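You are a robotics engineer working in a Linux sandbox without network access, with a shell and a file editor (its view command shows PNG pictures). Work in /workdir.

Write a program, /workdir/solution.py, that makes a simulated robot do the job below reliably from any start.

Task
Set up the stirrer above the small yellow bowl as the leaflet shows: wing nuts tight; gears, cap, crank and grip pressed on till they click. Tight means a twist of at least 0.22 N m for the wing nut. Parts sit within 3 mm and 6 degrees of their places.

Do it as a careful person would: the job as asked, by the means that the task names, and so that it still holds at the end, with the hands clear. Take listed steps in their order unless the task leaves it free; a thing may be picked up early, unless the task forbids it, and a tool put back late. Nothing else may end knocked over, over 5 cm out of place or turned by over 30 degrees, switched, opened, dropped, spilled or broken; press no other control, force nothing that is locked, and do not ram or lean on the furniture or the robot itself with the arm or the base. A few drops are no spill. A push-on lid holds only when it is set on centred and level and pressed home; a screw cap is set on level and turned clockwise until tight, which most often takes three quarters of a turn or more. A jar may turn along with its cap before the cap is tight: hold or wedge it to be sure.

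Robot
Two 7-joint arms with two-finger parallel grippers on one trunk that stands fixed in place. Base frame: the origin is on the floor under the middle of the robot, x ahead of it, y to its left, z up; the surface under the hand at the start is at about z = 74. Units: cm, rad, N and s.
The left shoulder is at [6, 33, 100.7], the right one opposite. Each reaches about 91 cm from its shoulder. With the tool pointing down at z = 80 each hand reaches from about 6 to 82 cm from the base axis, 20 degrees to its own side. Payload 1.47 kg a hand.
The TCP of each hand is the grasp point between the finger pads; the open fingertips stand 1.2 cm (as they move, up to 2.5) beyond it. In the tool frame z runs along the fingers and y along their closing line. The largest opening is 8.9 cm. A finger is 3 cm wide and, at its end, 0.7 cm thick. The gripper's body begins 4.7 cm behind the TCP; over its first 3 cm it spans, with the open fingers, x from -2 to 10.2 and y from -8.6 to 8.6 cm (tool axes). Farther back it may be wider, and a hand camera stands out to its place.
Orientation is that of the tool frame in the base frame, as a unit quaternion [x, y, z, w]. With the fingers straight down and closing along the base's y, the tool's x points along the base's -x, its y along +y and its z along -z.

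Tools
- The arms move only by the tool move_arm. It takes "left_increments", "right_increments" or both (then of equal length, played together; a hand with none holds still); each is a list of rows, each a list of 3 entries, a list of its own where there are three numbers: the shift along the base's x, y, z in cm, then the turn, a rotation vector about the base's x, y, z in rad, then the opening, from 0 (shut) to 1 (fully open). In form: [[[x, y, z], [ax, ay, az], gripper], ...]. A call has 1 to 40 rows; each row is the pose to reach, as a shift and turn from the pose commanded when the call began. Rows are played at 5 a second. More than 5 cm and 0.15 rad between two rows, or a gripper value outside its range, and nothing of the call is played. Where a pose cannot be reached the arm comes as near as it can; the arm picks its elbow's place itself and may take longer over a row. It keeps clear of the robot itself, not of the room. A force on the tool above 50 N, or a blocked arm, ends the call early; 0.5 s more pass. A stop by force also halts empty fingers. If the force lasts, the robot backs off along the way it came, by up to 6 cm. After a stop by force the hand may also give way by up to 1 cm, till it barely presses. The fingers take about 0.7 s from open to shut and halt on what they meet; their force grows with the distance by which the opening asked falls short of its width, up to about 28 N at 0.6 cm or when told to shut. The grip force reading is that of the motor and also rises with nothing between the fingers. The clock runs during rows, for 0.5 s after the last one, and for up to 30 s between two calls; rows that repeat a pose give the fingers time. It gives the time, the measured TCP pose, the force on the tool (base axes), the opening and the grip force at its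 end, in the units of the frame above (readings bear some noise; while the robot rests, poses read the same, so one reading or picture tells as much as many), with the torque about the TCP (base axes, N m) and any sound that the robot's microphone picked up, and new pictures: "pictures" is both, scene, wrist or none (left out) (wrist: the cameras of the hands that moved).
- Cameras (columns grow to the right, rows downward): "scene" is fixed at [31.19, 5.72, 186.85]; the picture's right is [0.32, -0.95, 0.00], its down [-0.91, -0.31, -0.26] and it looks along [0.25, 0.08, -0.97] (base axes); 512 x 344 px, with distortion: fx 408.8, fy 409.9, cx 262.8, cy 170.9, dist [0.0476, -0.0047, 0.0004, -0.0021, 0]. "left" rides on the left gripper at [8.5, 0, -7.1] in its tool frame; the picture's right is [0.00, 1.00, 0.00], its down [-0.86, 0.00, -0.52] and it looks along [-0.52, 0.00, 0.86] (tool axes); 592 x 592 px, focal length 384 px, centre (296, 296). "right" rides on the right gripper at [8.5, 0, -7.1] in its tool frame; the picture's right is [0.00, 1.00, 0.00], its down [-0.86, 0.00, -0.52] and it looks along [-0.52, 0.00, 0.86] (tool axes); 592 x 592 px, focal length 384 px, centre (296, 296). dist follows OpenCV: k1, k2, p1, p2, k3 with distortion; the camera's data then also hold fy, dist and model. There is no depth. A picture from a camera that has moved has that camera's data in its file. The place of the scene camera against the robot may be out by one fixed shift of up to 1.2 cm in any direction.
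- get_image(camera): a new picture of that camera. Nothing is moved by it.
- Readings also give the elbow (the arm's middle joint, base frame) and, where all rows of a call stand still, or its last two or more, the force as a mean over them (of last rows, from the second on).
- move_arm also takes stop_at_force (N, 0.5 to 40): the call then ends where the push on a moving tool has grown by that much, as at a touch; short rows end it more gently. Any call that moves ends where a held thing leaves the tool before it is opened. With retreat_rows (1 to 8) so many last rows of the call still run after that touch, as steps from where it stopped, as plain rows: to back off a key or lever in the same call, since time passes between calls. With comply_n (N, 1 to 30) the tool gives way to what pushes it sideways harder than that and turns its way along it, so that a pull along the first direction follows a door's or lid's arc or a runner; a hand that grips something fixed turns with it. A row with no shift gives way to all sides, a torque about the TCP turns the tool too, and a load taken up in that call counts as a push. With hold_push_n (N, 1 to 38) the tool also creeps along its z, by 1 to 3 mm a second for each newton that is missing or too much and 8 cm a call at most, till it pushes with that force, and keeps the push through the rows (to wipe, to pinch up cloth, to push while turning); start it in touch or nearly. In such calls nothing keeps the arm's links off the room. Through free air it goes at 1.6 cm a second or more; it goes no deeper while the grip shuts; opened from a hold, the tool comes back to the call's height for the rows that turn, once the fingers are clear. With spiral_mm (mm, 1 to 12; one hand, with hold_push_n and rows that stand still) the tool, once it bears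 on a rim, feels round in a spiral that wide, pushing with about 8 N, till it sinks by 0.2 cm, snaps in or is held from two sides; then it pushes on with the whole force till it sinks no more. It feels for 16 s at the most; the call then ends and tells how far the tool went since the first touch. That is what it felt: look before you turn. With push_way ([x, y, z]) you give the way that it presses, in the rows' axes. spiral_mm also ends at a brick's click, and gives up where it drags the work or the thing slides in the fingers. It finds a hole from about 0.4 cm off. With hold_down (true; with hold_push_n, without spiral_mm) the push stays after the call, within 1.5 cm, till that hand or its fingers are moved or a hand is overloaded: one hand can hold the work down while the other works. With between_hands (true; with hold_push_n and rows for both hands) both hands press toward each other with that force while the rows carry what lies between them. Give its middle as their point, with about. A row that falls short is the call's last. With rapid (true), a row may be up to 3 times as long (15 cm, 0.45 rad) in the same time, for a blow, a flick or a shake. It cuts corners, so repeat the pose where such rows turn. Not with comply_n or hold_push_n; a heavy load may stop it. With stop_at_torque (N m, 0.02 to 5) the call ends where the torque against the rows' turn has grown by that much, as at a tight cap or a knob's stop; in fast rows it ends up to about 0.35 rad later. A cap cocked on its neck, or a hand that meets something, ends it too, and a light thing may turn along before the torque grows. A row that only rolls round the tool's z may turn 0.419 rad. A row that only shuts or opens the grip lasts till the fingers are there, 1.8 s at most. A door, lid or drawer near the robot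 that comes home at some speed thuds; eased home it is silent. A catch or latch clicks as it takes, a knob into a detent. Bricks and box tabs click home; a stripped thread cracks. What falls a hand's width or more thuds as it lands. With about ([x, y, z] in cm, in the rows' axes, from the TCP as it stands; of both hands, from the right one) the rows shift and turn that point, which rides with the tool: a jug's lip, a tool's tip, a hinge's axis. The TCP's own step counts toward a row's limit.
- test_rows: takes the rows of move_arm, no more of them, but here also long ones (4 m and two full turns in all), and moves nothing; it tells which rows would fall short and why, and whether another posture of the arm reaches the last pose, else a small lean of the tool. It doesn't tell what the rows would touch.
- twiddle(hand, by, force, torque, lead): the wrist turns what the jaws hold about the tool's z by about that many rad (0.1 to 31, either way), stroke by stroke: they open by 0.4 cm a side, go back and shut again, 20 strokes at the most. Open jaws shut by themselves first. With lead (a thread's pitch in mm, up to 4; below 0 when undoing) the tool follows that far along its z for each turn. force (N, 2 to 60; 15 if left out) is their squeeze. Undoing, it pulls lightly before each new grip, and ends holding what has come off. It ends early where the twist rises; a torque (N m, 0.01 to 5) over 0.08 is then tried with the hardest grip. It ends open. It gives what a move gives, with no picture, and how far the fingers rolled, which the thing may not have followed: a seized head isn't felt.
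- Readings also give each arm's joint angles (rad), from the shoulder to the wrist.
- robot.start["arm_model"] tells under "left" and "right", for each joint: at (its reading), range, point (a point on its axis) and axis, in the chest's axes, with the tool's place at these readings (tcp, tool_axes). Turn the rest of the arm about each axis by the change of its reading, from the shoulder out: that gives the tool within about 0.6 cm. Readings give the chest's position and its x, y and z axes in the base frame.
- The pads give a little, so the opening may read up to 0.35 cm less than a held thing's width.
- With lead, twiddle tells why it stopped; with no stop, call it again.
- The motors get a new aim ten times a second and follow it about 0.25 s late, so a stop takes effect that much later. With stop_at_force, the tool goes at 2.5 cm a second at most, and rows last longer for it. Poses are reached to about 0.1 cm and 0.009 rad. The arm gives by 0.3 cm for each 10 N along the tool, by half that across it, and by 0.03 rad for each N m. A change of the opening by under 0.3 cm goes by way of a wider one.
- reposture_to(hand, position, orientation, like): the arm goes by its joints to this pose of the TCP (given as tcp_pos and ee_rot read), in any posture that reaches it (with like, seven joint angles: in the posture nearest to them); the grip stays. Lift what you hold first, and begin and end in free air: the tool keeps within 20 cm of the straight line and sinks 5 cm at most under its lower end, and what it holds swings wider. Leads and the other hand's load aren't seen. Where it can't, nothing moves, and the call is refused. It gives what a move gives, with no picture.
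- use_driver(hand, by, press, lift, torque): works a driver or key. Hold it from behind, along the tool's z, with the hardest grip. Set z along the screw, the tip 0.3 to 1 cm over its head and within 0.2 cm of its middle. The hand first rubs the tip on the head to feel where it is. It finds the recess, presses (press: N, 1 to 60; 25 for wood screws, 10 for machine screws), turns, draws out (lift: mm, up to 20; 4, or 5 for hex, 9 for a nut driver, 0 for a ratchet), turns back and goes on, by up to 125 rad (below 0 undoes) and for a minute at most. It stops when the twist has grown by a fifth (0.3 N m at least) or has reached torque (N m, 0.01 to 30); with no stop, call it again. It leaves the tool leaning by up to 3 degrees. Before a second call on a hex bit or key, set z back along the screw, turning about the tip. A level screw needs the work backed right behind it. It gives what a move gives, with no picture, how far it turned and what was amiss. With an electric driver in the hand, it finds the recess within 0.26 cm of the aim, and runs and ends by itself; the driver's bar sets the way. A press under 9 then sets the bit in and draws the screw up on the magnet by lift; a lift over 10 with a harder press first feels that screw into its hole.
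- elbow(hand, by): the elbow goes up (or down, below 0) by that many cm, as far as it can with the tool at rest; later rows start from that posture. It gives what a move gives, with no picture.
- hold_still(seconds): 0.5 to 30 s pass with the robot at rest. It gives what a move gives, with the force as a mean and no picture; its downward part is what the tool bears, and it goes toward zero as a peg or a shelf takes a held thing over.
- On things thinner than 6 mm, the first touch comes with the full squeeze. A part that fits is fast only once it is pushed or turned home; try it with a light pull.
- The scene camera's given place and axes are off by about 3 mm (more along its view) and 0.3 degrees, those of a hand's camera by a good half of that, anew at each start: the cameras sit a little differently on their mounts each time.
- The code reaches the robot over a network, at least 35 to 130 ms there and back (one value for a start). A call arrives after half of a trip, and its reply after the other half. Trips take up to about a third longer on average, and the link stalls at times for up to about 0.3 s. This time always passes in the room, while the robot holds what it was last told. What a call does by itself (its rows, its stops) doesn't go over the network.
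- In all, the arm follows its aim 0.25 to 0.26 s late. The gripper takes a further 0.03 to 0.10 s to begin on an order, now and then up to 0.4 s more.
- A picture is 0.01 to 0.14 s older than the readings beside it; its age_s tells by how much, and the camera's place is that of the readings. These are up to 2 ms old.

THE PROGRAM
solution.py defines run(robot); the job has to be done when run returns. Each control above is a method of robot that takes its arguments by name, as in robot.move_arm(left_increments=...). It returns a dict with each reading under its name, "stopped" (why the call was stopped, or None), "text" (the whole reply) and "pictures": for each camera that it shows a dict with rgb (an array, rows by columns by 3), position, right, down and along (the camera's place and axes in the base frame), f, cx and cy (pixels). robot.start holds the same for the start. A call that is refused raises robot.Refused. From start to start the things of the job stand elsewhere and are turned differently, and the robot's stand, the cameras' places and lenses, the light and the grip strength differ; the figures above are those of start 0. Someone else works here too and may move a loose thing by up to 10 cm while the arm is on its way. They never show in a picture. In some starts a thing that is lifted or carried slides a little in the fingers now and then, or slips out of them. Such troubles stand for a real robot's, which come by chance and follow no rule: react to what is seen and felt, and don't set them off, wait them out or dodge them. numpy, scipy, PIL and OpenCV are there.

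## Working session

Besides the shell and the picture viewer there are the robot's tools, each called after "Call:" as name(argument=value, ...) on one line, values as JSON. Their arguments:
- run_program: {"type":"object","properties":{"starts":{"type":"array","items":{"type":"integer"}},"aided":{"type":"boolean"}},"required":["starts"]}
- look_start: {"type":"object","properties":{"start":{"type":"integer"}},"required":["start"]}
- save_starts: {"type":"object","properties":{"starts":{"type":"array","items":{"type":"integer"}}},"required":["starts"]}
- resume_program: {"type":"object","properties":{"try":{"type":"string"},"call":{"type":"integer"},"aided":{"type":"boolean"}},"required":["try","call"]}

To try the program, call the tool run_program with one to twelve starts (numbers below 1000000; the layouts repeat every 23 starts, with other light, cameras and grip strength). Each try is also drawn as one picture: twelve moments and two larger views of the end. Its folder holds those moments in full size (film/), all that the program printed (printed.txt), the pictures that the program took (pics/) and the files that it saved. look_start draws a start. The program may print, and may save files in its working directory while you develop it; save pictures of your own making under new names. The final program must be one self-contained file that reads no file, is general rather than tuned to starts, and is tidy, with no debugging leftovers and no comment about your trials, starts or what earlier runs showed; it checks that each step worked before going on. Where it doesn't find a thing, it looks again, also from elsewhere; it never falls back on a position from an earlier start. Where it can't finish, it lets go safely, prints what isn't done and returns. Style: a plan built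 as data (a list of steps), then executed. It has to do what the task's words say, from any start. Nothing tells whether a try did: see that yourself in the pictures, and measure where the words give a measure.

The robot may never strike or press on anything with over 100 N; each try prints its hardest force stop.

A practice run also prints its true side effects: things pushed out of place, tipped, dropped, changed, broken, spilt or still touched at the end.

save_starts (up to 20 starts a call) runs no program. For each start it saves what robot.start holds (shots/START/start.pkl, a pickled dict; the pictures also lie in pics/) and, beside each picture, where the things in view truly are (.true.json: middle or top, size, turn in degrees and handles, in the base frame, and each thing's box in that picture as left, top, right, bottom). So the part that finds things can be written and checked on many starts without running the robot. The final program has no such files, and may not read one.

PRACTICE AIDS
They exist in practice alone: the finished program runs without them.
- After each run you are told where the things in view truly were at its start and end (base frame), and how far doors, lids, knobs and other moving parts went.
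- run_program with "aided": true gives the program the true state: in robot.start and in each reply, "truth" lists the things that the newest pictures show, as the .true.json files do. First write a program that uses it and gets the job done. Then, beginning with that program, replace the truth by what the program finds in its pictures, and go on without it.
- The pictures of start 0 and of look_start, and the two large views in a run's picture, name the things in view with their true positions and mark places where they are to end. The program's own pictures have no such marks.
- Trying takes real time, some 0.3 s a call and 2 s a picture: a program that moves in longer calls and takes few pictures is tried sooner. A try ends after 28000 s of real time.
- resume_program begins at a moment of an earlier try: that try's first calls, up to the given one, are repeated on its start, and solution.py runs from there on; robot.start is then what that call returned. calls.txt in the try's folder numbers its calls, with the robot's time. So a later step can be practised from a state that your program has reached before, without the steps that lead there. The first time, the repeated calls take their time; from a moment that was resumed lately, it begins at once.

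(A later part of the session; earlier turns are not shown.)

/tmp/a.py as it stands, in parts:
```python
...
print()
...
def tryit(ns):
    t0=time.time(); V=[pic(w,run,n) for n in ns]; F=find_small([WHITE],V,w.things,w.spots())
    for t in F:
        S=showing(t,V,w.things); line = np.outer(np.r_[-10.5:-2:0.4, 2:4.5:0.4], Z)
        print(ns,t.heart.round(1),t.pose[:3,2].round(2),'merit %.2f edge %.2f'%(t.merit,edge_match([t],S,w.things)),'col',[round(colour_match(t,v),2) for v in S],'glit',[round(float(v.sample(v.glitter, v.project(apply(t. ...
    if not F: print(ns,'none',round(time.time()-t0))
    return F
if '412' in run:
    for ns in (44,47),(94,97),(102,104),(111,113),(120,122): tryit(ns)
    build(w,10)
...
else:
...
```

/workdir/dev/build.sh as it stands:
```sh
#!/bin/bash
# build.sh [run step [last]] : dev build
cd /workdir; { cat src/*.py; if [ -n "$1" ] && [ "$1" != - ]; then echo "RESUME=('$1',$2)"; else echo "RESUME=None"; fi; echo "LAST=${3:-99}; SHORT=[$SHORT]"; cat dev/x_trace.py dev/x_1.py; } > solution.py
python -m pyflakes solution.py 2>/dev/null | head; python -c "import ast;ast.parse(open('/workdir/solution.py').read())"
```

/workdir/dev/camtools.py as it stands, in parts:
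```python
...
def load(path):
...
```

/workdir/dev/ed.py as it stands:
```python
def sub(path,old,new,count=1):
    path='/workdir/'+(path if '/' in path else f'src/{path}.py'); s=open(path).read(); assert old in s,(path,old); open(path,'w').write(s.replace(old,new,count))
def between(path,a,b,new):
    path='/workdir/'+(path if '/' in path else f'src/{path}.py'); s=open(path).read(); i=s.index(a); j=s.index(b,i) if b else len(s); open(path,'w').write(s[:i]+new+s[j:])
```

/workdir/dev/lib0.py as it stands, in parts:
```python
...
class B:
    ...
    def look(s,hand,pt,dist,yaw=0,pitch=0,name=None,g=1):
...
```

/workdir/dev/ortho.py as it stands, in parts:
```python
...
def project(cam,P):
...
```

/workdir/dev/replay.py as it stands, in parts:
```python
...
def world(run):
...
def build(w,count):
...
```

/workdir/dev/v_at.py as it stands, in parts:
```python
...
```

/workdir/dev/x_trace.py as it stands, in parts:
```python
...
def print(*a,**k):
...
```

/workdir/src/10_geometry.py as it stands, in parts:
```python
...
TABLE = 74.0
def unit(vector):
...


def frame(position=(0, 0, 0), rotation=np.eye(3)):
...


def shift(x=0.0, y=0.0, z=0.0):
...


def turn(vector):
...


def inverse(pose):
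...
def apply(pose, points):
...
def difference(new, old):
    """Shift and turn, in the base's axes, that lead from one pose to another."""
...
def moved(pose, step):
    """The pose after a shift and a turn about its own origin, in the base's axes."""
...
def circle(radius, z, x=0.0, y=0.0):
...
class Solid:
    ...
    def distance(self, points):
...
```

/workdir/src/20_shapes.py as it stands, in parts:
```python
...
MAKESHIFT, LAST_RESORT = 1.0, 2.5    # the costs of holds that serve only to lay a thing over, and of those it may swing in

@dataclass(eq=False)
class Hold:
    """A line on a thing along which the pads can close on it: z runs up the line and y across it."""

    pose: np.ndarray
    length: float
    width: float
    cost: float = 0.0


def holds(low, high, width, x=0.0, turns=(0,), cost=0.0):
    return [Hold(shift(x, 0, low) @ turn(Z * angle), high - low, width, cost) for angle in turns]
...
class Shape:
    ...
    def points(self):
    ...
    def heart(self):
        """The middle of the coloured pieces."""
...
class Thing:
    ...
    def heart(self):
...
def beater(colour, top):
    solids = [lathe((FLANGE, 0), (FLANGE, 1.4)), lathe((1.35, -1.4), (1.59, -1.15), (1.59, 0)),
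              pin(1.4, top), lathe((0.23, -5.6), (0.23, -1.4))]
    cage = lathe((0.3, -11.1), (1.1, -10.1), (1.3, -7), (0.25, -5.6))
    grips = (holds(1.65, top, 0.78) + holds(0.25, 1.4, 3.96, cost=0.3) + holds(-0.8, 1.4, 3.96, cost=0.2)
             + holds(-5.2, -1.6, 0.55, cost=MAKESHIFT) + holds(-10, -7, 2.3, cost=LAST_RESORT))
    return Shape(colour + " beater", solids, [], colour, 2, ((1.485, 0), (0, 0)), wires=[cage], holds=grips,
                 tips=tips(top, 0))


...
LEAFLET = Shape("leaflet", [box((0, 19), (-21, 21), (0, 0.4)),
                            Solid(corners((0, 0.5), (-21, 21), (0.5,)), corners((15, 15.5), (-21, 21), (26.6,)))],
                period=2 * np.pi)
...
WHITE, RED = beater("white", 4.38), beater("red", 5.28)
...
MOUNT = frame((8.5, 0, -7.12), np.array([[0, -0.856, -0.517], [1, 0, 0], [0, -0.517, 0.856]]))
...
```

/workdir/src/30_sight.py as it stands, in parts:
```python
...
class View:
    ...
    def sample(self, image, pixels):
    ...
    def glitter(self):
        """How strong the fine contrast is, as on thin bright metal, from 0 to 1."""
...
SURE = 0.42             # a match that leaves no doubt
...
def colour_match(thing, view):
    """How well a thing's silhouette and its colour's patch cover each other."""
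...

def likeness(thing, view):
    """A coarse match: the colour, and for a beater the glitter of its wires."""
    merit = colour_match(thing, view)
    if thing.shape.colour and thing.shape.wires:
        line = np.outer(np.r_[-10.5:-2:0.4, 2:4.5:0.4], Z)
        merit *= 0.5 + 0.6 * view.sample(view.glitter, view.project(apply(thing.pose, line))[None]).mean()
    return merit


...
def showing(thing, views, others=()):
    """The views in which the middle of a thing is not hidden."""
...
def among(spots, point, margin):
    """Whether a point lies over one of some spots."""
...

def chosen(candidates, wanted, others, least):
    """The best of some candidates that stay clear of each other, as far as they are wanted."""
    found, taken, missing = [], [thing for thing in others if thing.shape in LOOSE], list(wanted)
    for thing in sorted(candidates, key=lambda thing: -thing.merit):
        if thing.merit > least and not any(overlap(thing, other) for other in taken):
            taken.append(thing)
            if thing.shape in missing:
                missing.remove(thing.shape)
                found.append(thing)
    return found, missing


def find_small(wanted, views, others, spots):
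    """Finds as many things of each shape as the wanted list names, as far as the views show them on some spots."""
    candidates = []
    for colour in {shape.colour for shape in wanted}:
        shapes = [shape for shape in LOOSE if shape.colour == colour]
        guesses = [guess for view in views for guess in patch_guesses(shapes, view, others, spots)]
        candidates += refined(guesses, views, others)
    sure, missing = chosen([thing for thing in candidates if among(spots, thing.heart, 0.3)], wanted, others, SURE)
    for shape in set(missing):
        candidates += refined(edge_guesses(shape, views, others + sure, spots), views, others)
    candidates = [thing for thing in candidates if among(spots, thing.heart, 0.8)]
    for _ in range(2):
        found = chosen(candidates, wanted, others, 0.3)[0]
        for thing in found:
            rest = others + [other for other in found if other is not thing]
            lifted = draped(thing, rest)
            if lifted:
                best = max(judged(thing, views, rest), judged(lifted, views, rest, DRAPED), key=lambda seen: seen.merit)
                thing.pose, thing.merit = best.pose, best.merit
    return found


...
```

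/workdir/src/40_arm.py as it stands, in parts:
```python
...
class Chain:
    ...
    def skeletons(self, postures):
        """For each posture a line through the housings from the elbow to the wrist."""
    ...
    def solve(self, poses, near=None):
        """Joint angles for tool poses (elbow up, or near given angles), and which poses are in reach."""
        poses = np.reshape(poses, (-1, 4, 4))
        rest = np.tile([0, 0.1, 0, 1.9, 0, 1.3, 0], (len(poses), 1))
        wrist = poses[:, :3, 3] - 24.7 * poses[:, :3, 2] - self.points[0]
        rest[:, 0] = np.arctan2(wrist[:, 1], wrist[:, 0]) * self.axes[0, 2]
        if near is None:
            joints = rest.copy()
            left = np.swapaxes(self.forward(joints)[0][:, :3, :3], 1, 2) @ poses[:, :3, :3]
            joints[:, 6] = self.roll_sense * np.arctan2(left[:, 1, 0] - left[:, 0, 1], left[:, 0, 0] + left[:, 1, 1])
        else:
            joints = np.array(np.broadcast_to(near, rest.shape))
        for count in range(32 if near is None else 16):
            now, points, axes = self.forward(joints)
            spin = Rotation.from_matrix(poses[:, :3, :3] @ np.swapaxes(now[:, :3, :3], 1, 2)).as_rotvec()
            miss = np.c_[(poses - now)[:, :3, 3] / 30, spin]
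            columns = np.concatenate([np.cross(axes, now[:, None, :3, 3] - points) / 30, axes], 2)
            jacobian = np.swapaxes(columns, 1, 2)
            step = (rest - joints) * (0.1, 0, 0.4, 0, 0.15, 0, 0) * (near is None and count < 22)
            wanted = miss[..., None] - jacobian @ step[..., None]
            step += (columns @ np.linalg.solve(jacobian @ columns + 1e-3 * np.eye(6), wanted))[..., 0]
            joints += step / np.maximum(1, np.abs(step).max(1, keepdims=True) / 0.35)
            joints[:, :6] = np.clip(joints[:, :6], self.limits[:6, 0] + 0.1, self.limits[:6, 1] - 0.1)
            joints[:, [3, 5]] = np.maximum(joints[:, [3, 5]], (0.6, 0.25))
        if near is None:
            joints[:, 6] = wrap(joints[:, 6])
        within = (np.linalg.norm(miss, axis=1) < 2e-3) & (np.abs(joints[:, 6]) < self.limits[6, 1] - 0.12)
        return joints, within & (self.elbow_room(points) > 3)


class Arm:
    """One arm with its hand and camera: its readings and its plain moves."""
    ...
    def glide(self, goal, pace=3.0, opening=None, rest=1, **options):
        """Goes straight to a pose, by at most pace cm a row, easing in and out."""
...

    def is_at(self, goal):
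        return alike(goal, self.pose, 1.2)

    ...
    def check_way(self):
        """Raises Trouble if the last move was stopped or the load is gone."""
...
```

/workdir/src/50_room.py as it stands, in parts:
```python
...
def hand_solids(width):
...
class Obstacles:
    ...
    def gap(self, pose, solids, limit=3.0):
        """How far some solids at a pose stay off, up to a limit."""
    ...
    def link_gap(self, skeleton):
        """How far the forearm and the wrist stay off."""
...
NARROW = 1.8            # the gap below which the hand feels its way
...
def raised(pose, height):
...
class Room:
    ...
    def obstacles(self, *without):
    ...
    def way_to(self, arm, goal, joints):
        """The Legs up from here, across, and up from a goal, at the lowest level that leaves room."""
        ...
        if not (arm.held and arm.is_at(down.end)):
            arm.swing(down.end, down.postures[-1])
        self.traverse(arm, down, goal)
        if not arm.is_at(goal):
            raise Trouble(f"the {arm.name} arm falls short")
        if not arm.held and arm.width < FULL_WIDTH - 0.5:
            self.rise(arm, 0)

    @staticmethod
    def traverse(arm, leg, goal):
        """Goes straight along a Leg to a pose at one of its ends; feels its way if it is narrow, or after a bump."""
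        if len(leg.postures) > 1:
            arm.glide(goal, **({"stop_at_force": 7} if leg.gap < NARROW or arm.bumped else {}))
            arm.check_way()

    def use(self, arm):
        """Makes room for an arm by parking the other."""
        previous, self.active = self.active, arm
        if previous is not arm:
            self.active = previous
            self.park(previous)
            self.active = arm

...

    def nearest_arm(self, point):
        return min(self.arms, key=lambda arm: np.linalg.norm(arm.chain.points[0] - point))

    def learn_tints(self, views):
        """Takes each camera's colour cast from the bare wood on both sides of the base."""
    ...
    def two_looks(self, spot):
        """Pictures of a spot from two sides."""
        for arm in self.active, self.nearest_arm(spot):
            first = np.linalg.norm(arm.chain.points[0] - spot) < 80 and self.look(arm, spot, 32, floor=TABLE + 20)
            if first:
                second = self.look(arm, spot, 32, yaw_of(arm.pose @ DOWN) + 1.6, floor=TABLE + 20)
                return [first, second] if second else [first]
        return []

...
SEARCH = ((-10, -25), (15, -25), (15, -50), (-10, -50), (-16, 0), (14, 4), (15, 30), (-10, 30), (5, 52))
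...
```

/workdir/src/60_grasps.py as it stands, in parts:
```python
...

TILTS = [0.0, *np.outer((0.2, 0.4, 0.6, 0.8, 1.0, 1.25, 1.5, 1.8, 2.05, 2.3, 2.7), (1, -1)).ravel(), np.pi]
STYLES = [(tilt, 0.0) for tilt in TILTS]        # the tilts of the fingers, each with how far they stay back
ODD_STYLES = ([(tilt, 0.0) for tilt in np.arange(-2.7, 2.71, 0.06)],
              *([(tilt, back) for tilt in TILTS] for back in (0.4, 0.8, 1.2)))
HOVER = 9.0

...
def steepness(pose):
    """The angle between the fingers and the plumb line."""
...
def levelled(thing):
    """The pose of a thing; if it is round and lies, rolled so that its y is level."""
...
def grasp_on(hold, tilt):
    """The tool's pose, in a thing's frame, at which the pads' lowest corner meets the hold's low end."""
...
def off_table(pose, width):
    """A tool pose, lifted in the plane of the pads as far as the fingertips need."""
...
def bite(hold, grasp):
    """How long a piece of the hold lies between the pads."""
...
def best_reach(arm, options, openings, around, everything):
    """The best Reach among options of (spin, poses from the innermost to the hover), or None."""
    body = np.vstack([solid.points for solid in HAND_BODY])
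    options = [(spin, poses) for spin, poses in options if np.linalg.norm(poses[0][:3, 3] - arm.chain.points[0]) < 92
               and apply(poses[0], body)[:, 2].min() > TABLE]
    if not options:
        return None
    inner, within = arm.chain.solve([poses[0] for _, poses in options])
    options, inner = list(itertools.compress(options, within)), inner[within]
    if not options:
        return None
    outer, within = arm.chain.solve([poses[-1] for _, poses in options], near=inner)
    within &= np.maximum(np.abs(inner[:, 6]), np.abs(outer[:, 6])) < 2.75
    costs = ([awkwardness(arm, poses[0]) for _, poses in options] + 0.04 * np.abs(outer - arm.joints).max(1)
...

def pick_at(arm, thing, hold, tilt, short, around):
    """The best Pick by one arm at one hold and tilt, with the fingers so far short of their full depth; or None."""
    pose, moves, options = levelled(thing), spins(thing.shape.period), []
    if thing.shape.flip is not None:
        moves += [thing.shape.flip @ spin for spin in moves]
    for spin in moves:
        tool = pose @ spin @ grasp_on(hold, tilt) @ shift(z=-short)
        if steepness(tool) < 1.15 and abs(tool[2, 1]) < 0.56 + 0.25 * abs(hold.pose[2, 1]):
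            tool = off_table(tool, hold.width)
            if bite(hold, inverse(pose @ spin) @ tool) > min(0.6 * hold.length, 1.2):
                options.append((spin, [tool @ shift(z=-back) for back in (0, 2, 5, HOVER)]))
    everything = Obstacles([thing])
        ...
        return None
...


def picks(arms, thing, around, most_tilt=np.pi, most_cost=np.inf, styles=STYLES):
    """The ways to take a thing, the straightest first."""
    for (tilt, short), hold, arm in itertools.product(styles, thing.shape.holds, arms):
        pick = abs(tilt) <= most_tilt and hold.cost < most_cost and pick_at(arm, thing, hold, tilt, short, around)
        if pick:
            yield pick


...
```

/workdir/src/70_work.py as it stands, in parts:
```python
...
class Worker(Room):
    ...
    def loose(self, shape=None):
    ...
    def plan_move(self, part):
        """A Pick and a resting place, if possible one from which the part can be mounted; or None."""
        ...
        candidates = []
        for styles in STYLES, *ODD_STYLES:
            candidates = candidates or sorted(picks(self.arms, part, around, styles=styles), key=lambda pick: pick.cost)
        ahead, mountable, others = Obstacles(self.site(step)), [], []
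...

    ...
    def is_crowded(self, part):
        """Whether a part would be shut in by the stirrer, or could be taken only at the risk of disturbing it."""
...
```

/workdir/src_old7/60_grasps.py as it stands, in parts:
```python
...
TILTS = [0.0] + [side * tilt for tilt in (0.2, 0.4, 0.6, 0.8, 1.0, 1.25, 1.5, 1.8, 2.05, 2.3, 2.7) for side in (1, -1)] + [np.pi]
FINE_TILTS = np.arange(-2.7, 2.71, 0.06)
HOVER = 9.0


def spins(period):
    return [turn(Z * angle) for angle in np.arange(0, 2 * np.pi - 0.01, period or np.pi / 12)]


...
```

```bash
cd /workdir; export OMP_NUM_THREADS=1 OPENBLAS_NUM_THREADS=1; cat > /tmp/c.py <<'EOF'
import sys
exec(open('/workdir/dev/replay.py').read())
exec(open('/workdir/src/40_arm.py').read().replace('(0.6, 0.25)',sys.argv[1])); Arm.trace=lambda *a,**k:None
w=world('040_start414'); white=w.loose(WHITE)[0]; arm=w.left
WHITE.holds+=holds(-2.4,1.4,3.96,cost=1.5)
P0=white.pose; build(w,10); around=w.obstacles(white); N=36
def spins(period): return [turn(Z * angle) for angle in np.arange(0, 2 * np.pi - 0.01, period or np.pi / N)]
for d in [*np.arange(1.5,5.1,.5),-1]:
    white.pose=frame(-d*P0[:3,2]*(1,1,0))@P0 if d>=0 else pickle.load(open('/tmp/w414.pkl','rb')); t0=time.time()
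    P=sorted(picks([arm],white,around,styles=[(t,0) for t in np.arange(0.8,1.4,0.02)]),key=lambda p:p.cost)
    print(d,len(P),round(time.time()-t0),[(WHITE.holds.index(p.hold),float(round(p.cost,2)),round(steepness(p.reach.pose),2),float(p.reach.pose[2,1].round(2)),p.reach.pose[:3,3].round(1).tolist()) for p in P[:3]])
pose=levelled(white); rows=[]
for h,hold in enumerate(WHITE.holds):
    for tilt in np.arange(0.8,1.6,0.02):
        for spin in spins(0):
            tool=pose@spin@grasp_on(hold,tilt)
            if steepness(tool)<1.3 and abs(tool[2,1])<0.8: rows.append((h,tilt,off_table(tool,hold.width)))
J,ok=arm.chain.solve([r[2] for r in rows]); J2,ok2=arm.chain.solve([r[2]@shift(z=-HOVER) for r in rows],near=J); out=[]
for (h,tilt,tool),j,j2,o,o2 in zip(rows,J,J2,ok,ok2):
    if o:
        g=[around.gap(raised(tool@shift(z=-b),.8),hand_solids(WHITE.holds[h].width+.8),3) for b in (0,2,5,9)]; lg=around.link_gap(arm.chain.skeletons(j[None])[0])
        out.append((min(min(g),lg-1),h,round(tilt,2),round(steepness(tool),2),round(tool[2,1],2),np.round(g,1),round(lg,1),bool(o2),j[3].round(2),j2[3].round(2)))
for h in range(2,6):
    for r in sorted([o for o in out if o[1]==h],key=lambda o:-o[0])[:3]: print(*r[1:])
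EOF
python /tmp/c.py "(0.6, 0.25)" > /tmp/o1 2>&1 & python /tmp/c.py "(0.5, 0.25)" > /tmp/o2 2>&1; wait; cat /tmp/o1 /tmp/o2
```

```text
1.5 2 8 [(4, 3.69, 0.53, 0.26, [87.0, 51.9, 77.6]), (4, 3.69, 0.53, 0.17, [87.1, 51.7, 77.5])]
2.0 2 7 [(4, 3.69, 0.57, 0.17, [87.5, 51.9, 77.5]), (4, 3.83, 0.56, 0.26, [87.4, 52.1, 77.6])]
2.5 0 7 []
3.0 0 7 []
3.5 1 7 [(5, 3.09, 0.35, -0.09, [83.0, 48.3, 77.2])]
4.0 2 6 [(5, 3.05, 0.39, -0.09, [83.4, 48.5, 77.2]), (5, 3.06, 0.37, -0.09, [83.4, 48.5, 77.2])]
4.5 1 6 [(5, 3.02, 0.41, -0.09, [83.7, 48.8, 77.2])]
5.0 3 6 [(2, 1.79, 0.35, -0.09, [82.9, 48.2, 77.2]), (5, 3.04, 0.38, 0.0, [84.1, 49.2, 77.0]), (5, 3.06, 0.43, -0.09, [84.1, 49.1, 77.2])]
-1 1 7 [(5, 2.91, 0.37, -0.09, [83.2, 48.3, 77.2])]
2 1.2 0.3 -0.09 [-0.   0.1  0.6  1.8] 2.9 True 0.62 0.89
2 1.18 0.32 -0.09 [-0.3  0.   0.4  1.6] 2.5 True 0.72 0.96
2 1.16 0.37 -0.17 [-0.4  0.   1.   1.9] 1.8 True 0.61 0.87
3 1.08 0.41 0.09 [0.7 0.7 1.  2. ] 3.4 True 0.61 1.09
3 1.04 0.44 0.0 [0.6 0.6 1.1 2.2] 1.7 True 0.61 1.1
3 1.06 0.43 0.09 [0.4 0.4 1.  2. ] 2.9 True 0.7 1.14
4 1.06 0.93 0.76 [0.1 0.7 1.1 3. ] 1.5 True 0.63 1.22
4 1.04 0.86 0.7 [0.4 0.7 0.7 2.1] 1.0 True 0.64 1.24
4 1.04 0.93 0.76 [-0.   0.7  0.8  2.5] 1.3 True 0.69 1.25
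5 1.12 0.37 -0.09 [0.3 0.3 0.9 2. ] 1.8 True 0.67 1.0
5 1.1 0.39 -0.09 [0.2 0.2 0.7 1.9] 1.3 True 0.75 1.06
5 1.2 0.3 0.09 [0.  0.  0.7 1.5] 4.8 True 0.66 1.0
1.5 2 8 [(4, 3.69, 0.53, 0.26, [87.0, 51.9, 77.6]), (4, 3.69, 0.53, 0.17, [87.1, 51.7, 77.5])]
2.0 4 8 [(4, 3.62, 0.54, 0.26, [87.4, 52.2, 77.6]), (4, 3.69, 0.57, 0.17, [87.5, 51.9, 77.5]), (4, 3.76, 0.55, 0.17, [87.5, 51.9, 77.5])]
2.5 0 8 []
3.0 0 7 []
3.5 2 7 [(3, 2.69, 0.44, 0.34, [85.0, 50.5, 77.4]), (5, 3.09, 0.35, -0.09, [83.0, 48.3, 77.2])]
4.0 2 7 [(5, 3.05, 0.39, -0.09, [83.4, 48.5, 77.2]), (5, 3.06, 0.37, -0.09, [83.4, 48.5, 77.2])]
4.5 4 7 [(2, 1.88, 0.32, -0.09, [82.6, 48.0, 77.2]), (5, 3.02, 0.41, -0.09, [83.7, 48.8, 77.2]), (5, 3.09, 0.34, 0.0, [83.8, 48.9, 77.0])]
5.0 5 7 [(2, 1.79, 0.35, -0.09, [82.9, 48.2, 77.2]), (5, 2.85, 0.41, -0.09, [84.2, 49.1, 77.2]), (5, 2.99, 0.36, 0.0, [84.1, 49.2, 77.0])]
-1 2 7 [(5, 2.91, 0.37, -0.09, [83.2, 48.3, 77.2]), (5, 2.99, 0.35, -0.09, [83.2, 48.3, 77.2])]
2 1.2 0.3 -0.09 [-0.   0.1  0.6  1.8] 2.9 True 0.62 0.89
2 1.18 0.32 -0.09 [-0.3  0.   0.4  1.6] 2.5 True 0.72 0.96
2 1.12 0.44 -0.26 [-0.3  0.   1.4  1.9] 0.8 True 0.58 0.85
3 1.08 0.41 0.09 [0.7 0.7 1.  2. ] 3.4 True 0.61 1.09
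3 1.04 0.44 0.0 [0.6 0.6 1.1 2.2] 1.7 True 0.61 1.1
3 1.12 0.4 0.17 [0.5 0.7 0.8 2.2] 4.6 True 0.59 1.08
4 1.06 0.85 0.7 [0.4 1.  1.  2.3] 1.2 True 0.55 1.2
4 1.08 0.92 0.76 [0.1 0.7 1.4 3. ] 1.8 True 0.54 1.18
4 1.06 0.93 0.76 [0.1 0.7 1.1 3. ] 1.5 True 0.63 1.22
5 1.14 0.35 -0.09 [0.3 0.3 1.1 2.1] 2.2 True 0.56 0.94
5 1.12 0.37 -0.09 [0.3 0.3 0.9 2. ] 1.8 True 0.67 1.0
5 1.18 0.3 0.0 [0.2 0.3 0.7 1.7] 3.5 True 0.55 0.94
```

```bash
cd /workdir; export OMP_NUM_THREADS=1 OPENBLAS_NUM_THREADS=1; cat > /tmp/e.py <<'EOF'
from ed import sub
sub('60_grasps','''STYLES = [(tilt, 0.0) for tilt in TILTS]        # the tilts of the fingers, each with how far they stay back
ODD_STYLES = ([(tilt, 0.0) for tilt in np.arange(-2.7, 2.71, 0.06)],
              *([(tilt, back) for tilt in TILTS] for back in (0.4, 0.8, 1.2)))
''','''FINE_TILTS = np.arange(-2.7, 2.71, 0.06)
STYLES = [Style(tilt) for tilt in TILTS]
ODD_STYLES = ([Style(tilt) for tilt in FINE_TILTS],
              *([Style(tilt, short) for tilt in TILTS] for short in (0.4, 0.8, 1.2)))
FAR_STYLES = tuple([Style(tilt, 0, beyond, roll) for tilt in np.arange(0.7, 2.45, 0.03) for roll in (0, 0.09, -0.09)]
                   for beyond in (1.2, 1.8, 2.3, 2.7, 3.0, 0.0, -0.8, -1.5))
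''')
sub('60_grasps','''TILTS = [0.0,''','''@dataclass
class Style:
    """How the fingers sit on a hold."""

    tilt: float             # their angle to its line
    short: float = 0.0      # how far they stay short of their full depth
    beyond: float = 0.0     # how far the pads reach beyond its low end
    roll: float = 0.0       # a small turn round a round thing


TILTS = [0.0,''')
sub('60_grasps','''def pick_at(arm, thing, hold, tilt, short, around):
    """The best Pick by one arm at one hold and tilt, with the fingers so far short of their full depth; or None."""
    pose, moves, options = levelled(thing), spins(thing.shape.period), []
''','''def pick_at(arm, thing, hold, style, around):
    """The best Pick by one arm at one hold in one style, or None."""
    pose, moves, options = levelled(thing), [turn(Z * style.roll) @ spin for spin in spins(thing.shape.period)], []
    grasp = shift(z=-style.beyond) @ grasp_on(hold, style.tilt) @ shift(z=-style.short)
''')
sub('60_grasps','''        tool = pose @ spin @ grasp_on(hold, tilt) @ shift(z=-short)
''','''        tool = pose @ spin @ grasp
''')
sub('60_grasps','''    for (tilt, short), hold, arm in itertools.product(styles, thing.shape.holds, arms):
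        pick = abs(tilt) <= most_tilt and hold.cost < most_cost and pick_at(arm, thing, hold, tilt, short, around)
''','''    near = [arm for arm in arms if arm.stretch(thing.heart) < REACH + thing.shape.radius]
    for style, hold, arm in itertools.product(styles, thing.shape.holds, near):
        pick = abs(style.tilt) <= most_tilt and hold.cost < most_cost and pick_at(arm, thing, hold, style, around)
''')
sub('60_grasps','''    options = [(spin, poses) for spin, poses in options if np.linalg.norm(poses[0][:3, 3] - arm.chain.points[0]) < 92
               and apply(poses[0], body)[:, 2].min() > TABLE]
''','''    options = [(spin, poses) for spin, poses in options
               if arm.stretch(poses[0][:3, 3]) < REACH and apply(poses[0], body)[:, 2].min() > TABLE]
''')
sub('40_arm','''    def is_at(self, goal):
''','''    def stretch(self, point):
        """How far a point is from the shoulder."""
        return np.linalg.norm(point - self.chain.points[0])

    def is_at(self, goal):
''')
sub('20_shapes','''             + holds(-5.2, -1.6, 0.55, cost=MAKESHIFT) + holds(-10, -7, 2.3, cost=LAST_RESORT))
''','''             + holds(-5.2, -1.6, 0.55, cost=MAKESHIFT) + holds(-10, -7, 2.3, cost=LAST_RESORT)
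             + holds(-1.15, 0, 3.18, cost=MAKESHIFT))
''')
EOF
PYTHONPATH=dev python /tmp/e.py; sed -n 1,14p src/40_arm.py; grep -n "REACH" src/*.py | head; grep -n -A8 "def radius" src/20_shapes.py
```

```text
# ---------------------------------------------------------------- the arms

DOWN = frame(rotation=np.diag([-1.0, 1.0, -1.0]))
STILL = [np.zeros(6)]
PARKED = np.array([30, 60, TABLE + 34])     # the left hand's place of rest; the right one's is opposite


def pointing(yaw, pitch=0.0):
    """The tool down, pitched away from its camera, and turned; at yaw 0 the camera is on the -x side."""
    return turn(Z * yaw) @ turn(-Y * pitch) @ DOWN


class Trouble(Exception):
    """A step did not go as planned; it may be tried again."""
src/60_grasps.py:90:               if arm.stretch(poses[0][:3, 3]) < REACH and apply(poses[0], body)[:, 2].min() > TABLE]
src/60_grasps.py:170:    near = [arm for arm in arms if arm.stretch(thing.heart) < REACH + thing.shape.radius]
54:    def radius(self):
55-        return np.linalg.norm(self.points - self.heart, axis=1).max()
56-
57-    def through_mouth(self, eye, points):
58-        """Which points lie within a hollow thing and are seen through its mouth."""
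59-        radius, _, height = self.mouth[0]
60-        crossing = points + (eye - points) * (height - points[:, 2:]) / (eye[2] - points[:, 2:])
61-        return (np.linalg.norm(crossing[:, :2], axis=1) < radius) & (self.wires[0].distance(points) < 0.2)
62-
```

```bash
cd /workdir; export OMP_NUM_THREADS=1 OPENBLAS_NUM_THREADS=1; cat > /tmp/e.py <<'EOF'
from ed import sub
sub('40_arm','''STILL = [np.zeros(6)]
''','''STILL = [np.zeros(6)]
REACH = 92
''')
EOF
PYTHONPATH=dev python /tmp/e.py; cat > /tmp/c.py <<'EOF'
import sys
exec(open('/workdir/dev/replay.py').read())
w=world('040_start414'); white=w.loose(WHITE)[0]; arm=w.left
P0=white.pose; build(w,10); around=w.obstacles(white)
for d in [*np.arange(0.5,5.1,.5),-1,8][int(sys.argv[1])::2]:
    white.pose=frame(-d*P0[:3,2]*(1,1,0))@P0 if d>=0 else pickle.load(open('/tmp/w414.pkl','rb')); t0=time.time(); R=[]
    for styles in FAR_STYLES:
        P=sorted(picks(w.arms,white,around,styles=[s for s in styles if s.tilt<1.4]),key=lambda p:p.cost)
        if P: p=P[0]; R.append((styles[0].beyond,len(P),WHITE.holds.index(p.hold),float(round(p.cost,2)),round(bite(p.hold,p.grasp),2).item()))
    print(d,round(time.time()-t0),R,flush=True)
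EOF
python /tmp/c.py 0 > /tmp/o1 2>&1 & python /tmp/c.py 1 > /tmp/o2 2>&1; wait; cat /tmp/o1 /tmp/o2 | sort -n
```

```text
-1 30 [(1.2, 4, 2, 1.61, 2.2), (1.8, 1, 2, 1.59, 1.65), (2.3, 2, 2, 1.58, 1.21), (2.7, 3, 1, 1.68, 0.8), (0.0, 1, 3, 2.77, 2.88)]
0.5 33 [(1.2, 2, 3, 2.44, 2.16), (0.0, 2, 4, 3.41, 1.95), (-0.8, 2, 4, 3.34, 1.5)]
1.0 30 [(0.0, 2, 4, 3.43, 1.88), (-0.8, 1, 4, 3.37, 1.27)]
1.5 33 [(1.2, 2, 3, 2.28, 2.25), (0.0, 1, 4, 3.63, 1.58), (-0.8, 1, 4, 3.39, 1.2)]
2.0 31 [(1.2, 2, 3, 2.16, 2.25), (0.0, 1, 4, 3.66, 1.5)]
2.5 31 [(1.2, 2, 3, 2.09, 2.25), (2.7, 1, 5, 2.48, 0.75)]
3.0 30 [(1.2, 3, 3, 1.85, 2.16), (2.7, 1, 5, 2.47, 0.78)]
3.5 31 [(1.2, 2, 3, 1.85, 2.25), (1.8, 1, 2, 1.7, 1.71), (2.3, 2, 2, 1.67, 1.21)]
4.0 29 [(1.2, 3, 3, 1.87, 2.25), (1.8, 2, 2, 1.67, 1.71), (2.3, 2, 2, 1.75, 1.26), (2.7, 2, 1, 1.78, 0.8)]
4.5 29 [(1.2, 4, 2, 1.7, 2.2), (1.8, 2, 2, 1.75, 1.76), (2.3, 3, 2, 1.65, 1.21), (2.7, 3, 1, 1.82, 0.8)]
5.0 28 [(1.2, 2, 2, 1.74, 2.2), (1.8, 3, 2, 1.65, 1.71), (2.3, 4, 2, 1.75, 1.32), (2.7, 3, 1, 1.83, 0.83)]
8 24 [(1.2, 5, 2, 1.17, 2.2), (1.8, 6, 2, 1.14, 1.76), (2.3, 3, 1, 1.25, 1.15), (2.7, 2, 1, 1.17, 0.86), (0.0, 5, 2, 1.42, 2.04)]
```

```bash
cd /workdir; export OMP_NUM_THREADS=1 OPENBLAS_NUM_THREADS=1; python - <<'EOF'
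import glob,json,os
print([(int(os.path.basename(f)[:3]),[round(x) for x in json.load(open(f))['position']]) for f in sorted(glob.glob('/workdir/runs/040_start415/pics/[45]*left.json'))][:30])
EOF
sed -n 425,500p runs/040_start415/calls.txt | awk '{printf "%s %s %s; ",$1,$2,substr($4,1,3)}'
```

```text
[(437, [70, 33, 105]), (441, [73, -7, 93]), (446, [73, -7, 84]), (450, [72, 6, 104]), (497, [67, 1, 105]), (499, [75, 33, 102]), (501, [77, 11, 102]), (505, [44, 14, 88]), (510, [46, 18, 80]), (515, [63, 27, 119]), (524, [63, 19, 111]), (526, [80, 51, 93]), (533, [80, 51, 84]), (539, [36, 27, 88]), (546, [40, 29, 105]), (548, [45, 35, 106]), (552, [56, 51, 87]), (558, [54, 47, 80]), (563, [63, 17, 119]), (573, [63, 25, 111]), (575, [50, 2, 94]), (581, [50, 3, 85]), (585, [71, 26, 110]), (594, [71, 25, 108]), (596, [64, 22, 113]), (598, [56, 14, 94])]
425 761.2 mov; 426 764.4 mov; 427 769.5 mov; 428 770.6 mov; 429 773.8 mov; 430 779.0 mov; 431 780.3 mov; 432 783.9 mov; 433 789.0 mov; 434 790.6 mov; 435 793.9 mov; 436 799.0 mov; 437 800.2 mov; 438 803.5 mov; 439 808.6 mov; 440 810.2 mov; 441 813.3 mov; 442 818.5 mov; 443 820.0 mov; 444 823.2 mov; 445 827.1 mov; 446 828.1 mov; 447 829.6 mov; 448 831.0 mov; 449 831.1 get; 450 834.2 rep; 451 834.3 get; 452 837.2 rep; 453 837.3 get; 454 842.6 rep; 455 843.7 mov; 456 843.8 get; 457 845.0 mov; 458 846.0 mov; 459 848.5 mov; 460 849.6 mov; 461 849.7 get; 462 850.9 mov; 463 854.9 mov; 464 858.6 mov; 465 859.6 mov; 466 859.6 get; 467 861.0 mov; 468 862.7 mov; 469 864.5 mov; 470 870.2 mov; 471 871.1 mov; 472 872.5 mov; 473 874.0 mov; 474 875.6 rep; 475 875.6 get; 476 883.0 rep; 477 883.0 get; 478 884.3 mov; 479 885.3 mov; 480 886.2 mov; 481 888.8 mov; 482 889.7 mov; 483 889.7 get; 484 891.8 mov; 485 898.2 mov; 486 899.7 mov; 487 905.0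 mov; 488 910.6 mov; 489 910.6 get; 490 911.9 mov; 491 913.7 mov; 492 914.7 mov; 493 916.0 mov; 494 917.2 mov; 495 918.6 rep; 496 918.6 get; 497 920.8 rep; 498 920.9 get; 499 923.7 mov; 500 925.9 rep; 
```

```bash
cd /workdir; export OMP_NUM_THREADS=1 OPENBLAS_NUM_THREADS=1; python dev/v_at.py 040_start415 84 49 75 296 526 533 539 546
```

```text
(no output)
```

View /workdir/pics/a.png

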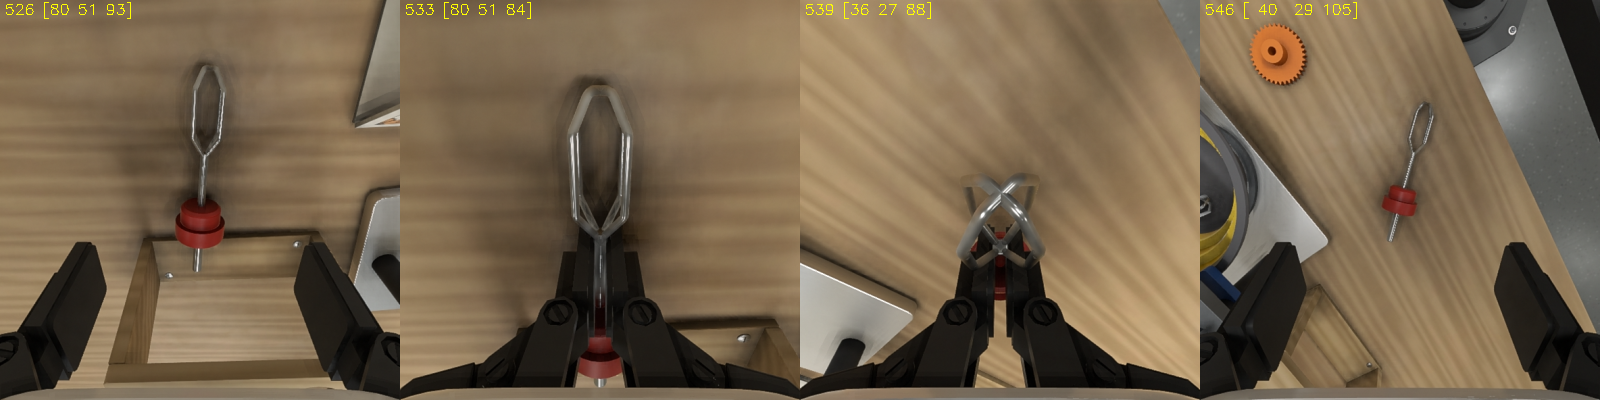

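```bash
cd /workdir; export OMP_NUM_THREADS=1 OPENBLAS_NUM_THREADS=1; cat > /tmp/e.py <<'EOF'
from ed import sub
sub('20_shapes','''cost=LAST_RESORT)
             + holds(-1.15, 0, 3.18, cost=MAKESHIFT))
''','''cost=LAST_RESORT))
''')
sub('60_grasps','''FINE_TILTS = np.arange(-2.7, 2.71, 0.06)
''','')
sub('60_grasps','''for tilt in FINE_TILTS]''','''for tilt in np.arange(-2.7, 2.71, 0.06)]''')
sub('60_grasps','''FAR_STYLES = tuple([Style(tilt, 0, beyond, roll) for tilt in np.arange(0.7, 2.45, 0.03) for roll in (0, 0.09, -0.09)]
                   for beyond in (1.2, 1.8, 2.3, 2.7, 3.0, 0.0, -0.8, -1.5))
''','''BEATER_STYLES = [[Style(tilt, 0, beyond, roll) for tilt in np.arange(0.7, 2.45, 0.03) for roll in (0, 0.09, -0.09)]
                 for beyond in (1.2, 2.0, 0.0)]
''')
sub('70_work','''        for styles in STYLES, *ODD_STYLES:
''','''        for styles in STYLES, *ODD_STYLES, *BEATER_STYLES * (shape in (WHITE, RED)):
''')
sub('50_room','''    def nearest_arm(self, point):
        return min(self.arms, key=lambda arm: np.linalg.norm(arm.chain.points[0] - point))

''','')
sub('50_room','''        """Pictures of a spot from two sides."""
        for arm in self.active, self.nearest_arm(spot):
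            first = np.linalg.norm(arm.chain.points[0] - spot) < 80 and self.look(arm, spot, 32, floor=TABLE + 20)
''','''        """Pictures of a spot from two sides; they are aimed short of a spot that is far off."""
        nearest = min(self.arms, key=lambda arm: arm.stretch(spot))
        spot = spot + 1.1 * max(nearest.stretch(spot) - 79, 0) * unit((nearest.chain.points[0] - spot) * (1, 1, 0))
        for arm in self.active, nearest:
            first = arm.stretch(spot) < 80 and self.look(arm, spot, 32, floor=TABLE + 20)
''')
sub('50_room','''    @staticmethod
    def traverse(arm, leg, goal):
        """Goes straight along a Leg to a pose at one of its ends; feels its way if it is narrow, or after a bump."""
        if len(leg.postures) > 1:
            arm.glide(goal, **({"stop_at_force": 7} if leg.gap < NARROW or arm.bumped else {}))
            arm.check_way()
''','''    def traverse(self, arm, leg, goal):
        """Goes straight along a Leg to a pose at one of its ends; feels its way if it is narrow, or after a bump."""
        if len(leg.postures) > 1:
            start = arm.pose
            arm.glide(goal, **({"stop_at_force": 7} if leg.gap < NARROW or arm.bumped else {}))
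            try:
                arm.check_way()
            except Trouble:
                if not arm.held:
                    self.back_off(arm, start)
                raise

    def back_off(self, arm, start):
        """Frees the empty hand after a bump: a little back toward its start, and then to where it has most room."""
        step, obstacles = difference(start, arm.pose), self.obstacles()
        arm.glide(moved(arm.pose, step / max(np.linalg.norm(step[:3]), 1)), pace=0.5)

        def room(way):
            return sum(obstacles.gap(frame(length * way + height * Z) @ arm.pose, hand_solids(arm.width))
                       for length, height in ((1, 0), (2, 0), (3, 0), (3, 2), (3, 4)))

        arm.glide(frame(3 * max(-arm.pose[:3, 2], *circle(1, 0), key=room)) @ arm.pose, pace=0.5, stop_at_force=5)
''')
sub('30_sight','''def likeness(thing, view):
    """A coarse match: the colour, and for a beater the glitter of its wires."""
    merit = colour_match(thing, view)
    if thing.shape.colour and thing.shape.wires:
        line = np.outer(np.r_[-10.5:-2:0.4, 2:4.5:0.4], Z)
        merit *= 0.5 + 0.6 * view.sample(view.glitter, view.project(apply(thing.pose, line))[None]).mean()
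    return merit
''','''def glitter(thing, view):
    """How much the wires and the spindle of a beater glitter."""
    line = np.outer(np.r_[-10.5:-2:0.4, 2:4.5:0.4], Z)
    return view.sample(view.glitter, view.project(apply(thing.pose, line))[None]).mean()


def likeness(thing, view):
    """A coarse match: the colour, and for a beater its glitter."""
    return colour_match(thing, view) * (0.5 + 0.6 * glitter(thing, view) if thing.shape in (WHITE, RED) else 1)
''')
sub('30_sight','''def chosen(candidates''','''def is_glare(thing, views, others):
    """Whether a weak find of the white beater is only the white of the base or of the leaflet."""
    if thing.shape is not WHITE or thing.merit > SURE:
        return False
    on_leaflet = any(solid.distance(apply(inverse(other.pose), thing.heart)) < 1
                     for other in others if other.shape is LEAFLET for solid in other.shape.solids)
    return on_leaflet or all(glitter(thing, view) < 0.3 for view in showing(thing, views, others))


def chosen(candidates''')
sub('30_sight','''if among(spots, thing.heart, 0.8)]''','''if among(spots, thing.heart, 0.8) and not is_glare(thing, views, others)]''')
EOF
PYTHONPATH=dev python /tmp/e.py; grep -n "nearest_arm\|chain.points\[0\]" src/*.py dev/x_*.py | cut -c1-150; sed -i "s/for ns in (44,47),/for ns in (41,44),/; s/,round(time.time()-t0))\$/,round(time.time()-t0))/" /tmp/a.py; sed -i "s/'n',\[len/'leaf',round(float(LEAFLET.solids[0].distance(apply(inverse(w.leaflet.pose),t.heart))),1),'n',[len/; s/round(colour_match(t,v),2)/round(float(colour_match(t,v)),2)/" /tmp/a.py; python /tmp/a.py 040_start412 > /tmp/o1 2>&1 & python /tmp/a.py 040_start414 > /tmp/o2 2>&1; wait; tail -n +2 /tmp/o1 /tmp/o2
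```

```text
src/40_arm.py:176:        return np.linalg.norm(point - self.chain.points[0])
src/50_room.py:64:        self.feet = [Thing(POST, shift(*arm.chain.points[0][:2], TABLE)) for arm in self.arms]
src/50_room.py:87:        inward, backward = unit((arm.chain.points[0] - pose[:3, 3]) * (1, 1, 0)), -pose[:3, 2] * (1, 1, 0)
src/50_room.py:255:        spot = spot + 1.1 * max(nearest.stretch(spot) - 79, 0) * unit((nearest.chain.points[0] - spot) * (1, 1, 0))
src/70_work.py:138:        reaches = np.array([np.linalg.norm((spots - each.chain.points[0])[:, :2], axis=1) for each in self.arms])
dev/x_trace.py:77:    w.__dict__.setdefault('plan',make_plan()); w.__dict__.setdefault('cleared',[]); w.feet=[Thing(POST, shift(*arm.chain.points[0][:
==> /tmp/o1 <==
(41, 44) [54.4 26.3 77.4] [ 0.97 -0.24  0.09] merit 0.33 edge 0.20 col [0.72, 0.64] glit [0.34, 0.28] leaf 17.5 n [149, 127] 52
(94, 97) none 52
(102, 104) none 49
(111, 113) none 50
(120, 122) [56.8 24.1 76. ] [-0.06  0.99  0.09] merit 0.32 edge 0.26 col [0.48, 0.47] glit [0.33, 0.32] leaf 15.0 n [123, 123] 50
(530, 532) [71.7  8.4 77.7] [-0.04 -0.99  0.12] merit 0.31 edge 0.25 col [0.54] glit [0.38] leaf 3.3 n [75] 30
(537, 539) [71.4 16.4 76. ] [-0.06 -0.99  0.09] merit 0.41 edge 0.37 col [0.6, 0.49] glit [0.29, 0.42] leaf 1.6 n [46, 103] 31
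(543, 545) [71.6  2.9 77.7] [-0.18 -0.98  0.07] merit 0.32 edge 0.22 col [0.55, 0.59] glit [0.47, 0.46] leaf 3.3 n [116, 162] 35
(548, 550) [32.1 44.9 76. ] [0.73 0.68 0.09] merit 0.55 edge 0.45 col [0.85, 0.77] glit [0.96, 0.94] leaf 40.2 n [151, 148] 0
(555, 557) [32.1 45.  76. ] [0.71 0.7  0.09] merit 0.58 edge 0.48 col [0.77, 0.92] glit [0.8, 0.68] leaf 40.2 n [145, 153] 0

==> /tmp/o2 <==
(67, 69) [83.1 48.3 76. ] [-0.83 -0.56  0.09] merit 0.74 edge 0.72 col [0.94, 0.93] glit [0.5, 0.49] leaf 10.3 n [155, 154] 1
(457, 460) none 26
(462, 464) none 4
(466, 468) none 19
(471, 473) none 18
(476, 478) none 1
(545, 547) none 35
(749, 751) none 1
```

```bash
cd /workdir; export OMP_NUM_THREADS=1 OPENBLAS_NUM_THREADS=1; grep -n -A5 "^LEAFLET" src/20_shapes.py; cat > /tmp/e.py <<'EOF'
from ed import sub
sub('30_sight','''    on_leaflet = any(solid.distance(apply(inverse(other.pose), thing.heart)) < 1
                     for other in others if other.shape is LEAFLET for solid in other.shape.solids)
    return on_leaflet or all(glitter(thing, view) < 0.3 for view in showing(thing, views, others))
''','''    at_leaflet = any(solid.distance(apply(inverse(other.pose), thing.heart)) < 2
                     for other in others if other.shape is LEAFLET for solid in other.shape.solids + other.shape.wires)
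    return at_leaflet or all(glitter(thing, view) < 0.37 for view in showing(thing, views, others))
''')
EOF
PYTHONPATH=dev python /tmp/e.py
cat > /tmp/d.py <<'EOF'
exec(open('/workdir/dev/replay.py').read())
w=world('040_start414'); white=w.loose(WHITE)[0]; arm=w.left
w2=world('040_start412')
for p in (71.7,8.4,77.7),(71.4,16.4,76),(71.6,2.9,77.7): print([round(float(s.distance(apply(inverse(w2.leaflet.pose),np.array(p)))),1) for s in LEAFLET.solids+LEAFLET.wires])
white.pose=pickle.load(open('/tmp/w414.pkl','rb'))
t0=time.time(); print('crowded',w.is_crowded(white)); m=w.plan_move(white); print(time.time()-t0, WHITE.holds.index(m[0].hold), m[0].cost, m[0].reach.pose[:3,3], m[0].reach.opening, m[1].pose[:3,3])
up,ac,dn=w.way_to(arm,m[0].reach.hover,m[0].reach.joints); print(up.gap,ac.gap,dn.gap)
w.travel=lambda arm,p,j:(setattr(arm,'pose',p),setattr(arm,'joints',j))
for a in w.arms: a.picture=lambda a=a:(a.name,(a.pose@MOUNT)[:3,3].round().tolist(),(a.pose@MOUNT)[:3,2].round(2).tolist())
for s in [np.r_[white.heart[:2],TABLE]]+[w.base.pose[:3,3]+(x,-y,0) for x,y in SEARCH]: print(s,w.two_looks(s))
EOF
python /tmp/d.py; cat dev/x_1.py; sed -n 1,20p dev/x_trace.py | cut -c1-220
```

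```text
138:LEAFLET = Shape("leaflet", [box((0, 19), (-21, 21), (0, 0.4)),
139-                            Solid(corners((0, 0.5), (-21, 21), (0.5,)), corners((15, 15.5), (-21, 21), (26.6,)))],
140-                period=2 * np.pi)
141-BOWL = Shape("bowl", [lathe((9.98, 7.5), (9.98, 8.2))], [circle(8.81, 6.95), circle(6.03, 1.83)],
142-             wires=[lathe((5.6, 0), (6.2, 1.8), (9.1, 7), (9.1, 7.5))], mouth=circle(8.7, 8.2), floor=(5, 5, 0.3),
143-             holds=[Hold(shift(0, 9.41, 7.77) @ turn(-X * 0.625) @ shift(z=-3.1) @ turn(Z * angle), 3.4, 1.25)
[3.3, 1.5]
[1.6, 1.0]
[3.3, 1.4]
crowded True
20.753634214401245 3 2.623683125855654 [86.027 51.122 77.467] 2.55 [59.    66.    75.968]
3.0 3.0 1.97014346655177
[83.072 48.326 74.   ] [('left', [80.0, 47.0, 106.0], [-0.04, 0.02, -1.0]), ('left', [79.0, 49.0, 106.0], [-0.02, -0.04, -1.0])]
[56.419 42.677 74.041] [('left', [60.0, 49.0, 105.0], [-0.12, -0.21, -0.97]), ('left', [55.0, 43.0, 106.0], [0.04, -0.02, -1.0])]
[81.419 42.677 74.041] [('left', [80.0, 44.0, 106.0], [-0.02, -0.04, -1.0]), ('left', [61.0, 53.0, 103.0], [0.52, -0.3, -0.8])]
[81.419 67.677 74.041] [('left', [73.0, 65.0, 106.0], [-0.0, -0.04, -1.0]), ('left', [52.0, 64.0, 103.0], [0.6, 0.0, -0.8])]
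[56.419 67.677 74.041] [('left', [49.0, 68.0, 105.0], [0.24, 0.0, -0.97]), ('left', [56.0, 60.0, 105.0], [0.0, 0.24, -0.97])]
[50.419 17.677 74.041] [('right', [44.0, 22.0, 105.0], [0.21, -0.12, -0.97]), ('right', [43.0, 4.0, 107.0], [0.21, 0.37, -0.9])]
[80.419 13.677 74.041] [('left', [79.0, 13.0, 106.0], [-0.02, 0.04, -1.0]), ('left', [79.0, 15.0, 106.0], [-0.04, -0.02, -1.0])]
[ 81.419 -12.323  74.041] [('right', [79.0, -14.0, 106.0], [-0.04, 0.02, -1.0]), ('right', [78.0, -12.0, 106.0], [-0.02, -0.04, -1.0])]
[ 56.419 -12.323  74.041] [('right', [57.0, -11.0, 106.0], [-0.02, -0.04, -1.0]), ('right', [55.0, -12.0, 106.0], [0.04, -0.02, -1.0])]
[ 71.419 -34.323  74.041] [('right', [68.0, -28.0, 105.0], [0.12, -0.21, -0.97]), ('right', [68.0, -41.0, 105.0], [0.12, 0.21, -0.97])]
def layout(robot):
    P={i:pickle.load(open(f'/workdir/dev/pos.pkl','rb'))[i] for i in range(23)}
    return min(P,key=lambda i:np.linalg.norm(np.subtract(P[i],robot.start['left_tcp_pos']+robot.start['right_tcp_pos'])))
_run,_perform=run,Worker.perform
def perform(w,step):
    k=w.plan.index(step); STATE['step']=step.name; checkpoint(w,k)
    return k<LAST and _perform(w,step)
Worker.perform=perform
def run(robot):
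    robot=Counted(robot)
    try:
        if not RESUME: return _run(robot)
        w=restore(f'/workdir/runs/{RESUME[0]}/cp{RESUME[1]:02d}.pkl',robot); pickle.dump({a.name:a.camera_offset for a in w.arms},open('offsets.pkl','wb'))
        w.plan[:]=make_plan()
        if 'PRE' in globals(): PRE(w)
        while (step:=w.next_step()):
            if not w.perform(step): print('not done',step.name); break
        w.withdraw()
    except Exception as e:
        log('!!',traceback.format_exc()[-900:]); _print('CRASH',repr(e))
import pickle,time,re,traceback,os
LOG=open('log.txt','w',buffering=1); SHOTS=[]; STATE={'clock':0,'step':'','calls':0}
ALL={s.name:s for s in (BASE,RACK,STRIP,LEAFLET,BOWL,BRIDGE,POST)+LOOSE}
def f(v,n=2): return '['+' '.join(f'{x:.{n}f}' for x in np.ravel(v))+']'
def dd(a,b):
    d=difference(a,b); return f(d[:3])+f(np.degrees(d[3:]),1)
def log(*a): print(f"{STATE['clock']:5.0f}",*a,file=LOG)
class Counted:
    def __init__(s,r): s._r=r; s.start=r.start; s.Refused=r.Refused
    def __getattr__(s,n):
        def call(**k):
            STATE['calls']+=1; return getattr(s._r,n)(**k)
        return call
_note=Arm.note
def note(self,reply):
    _note(self,reply); STATE['clock']=reply['clock']
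    STATE.setdefault('keys',set(reply)); new=set(reply)-STATE['keys']
    STATE["keys"]|=new
    extra=[l for l in reply['text'].split('\n') if not re.match(r'(clock|left_|right_|chest|stops so far|stopped in|\w+ joints allow)',l) and l.strip()]
    st=re.sub(r'; the commanded.*|\(\w+ hand\)|stopped in ','',reply['stopped'] or '').replace('the force on the tool changed by as much as was asked','force')
```

```bash
cd /workdir; bash dev/build.sh - 0 0
```

```text
(no output)
```

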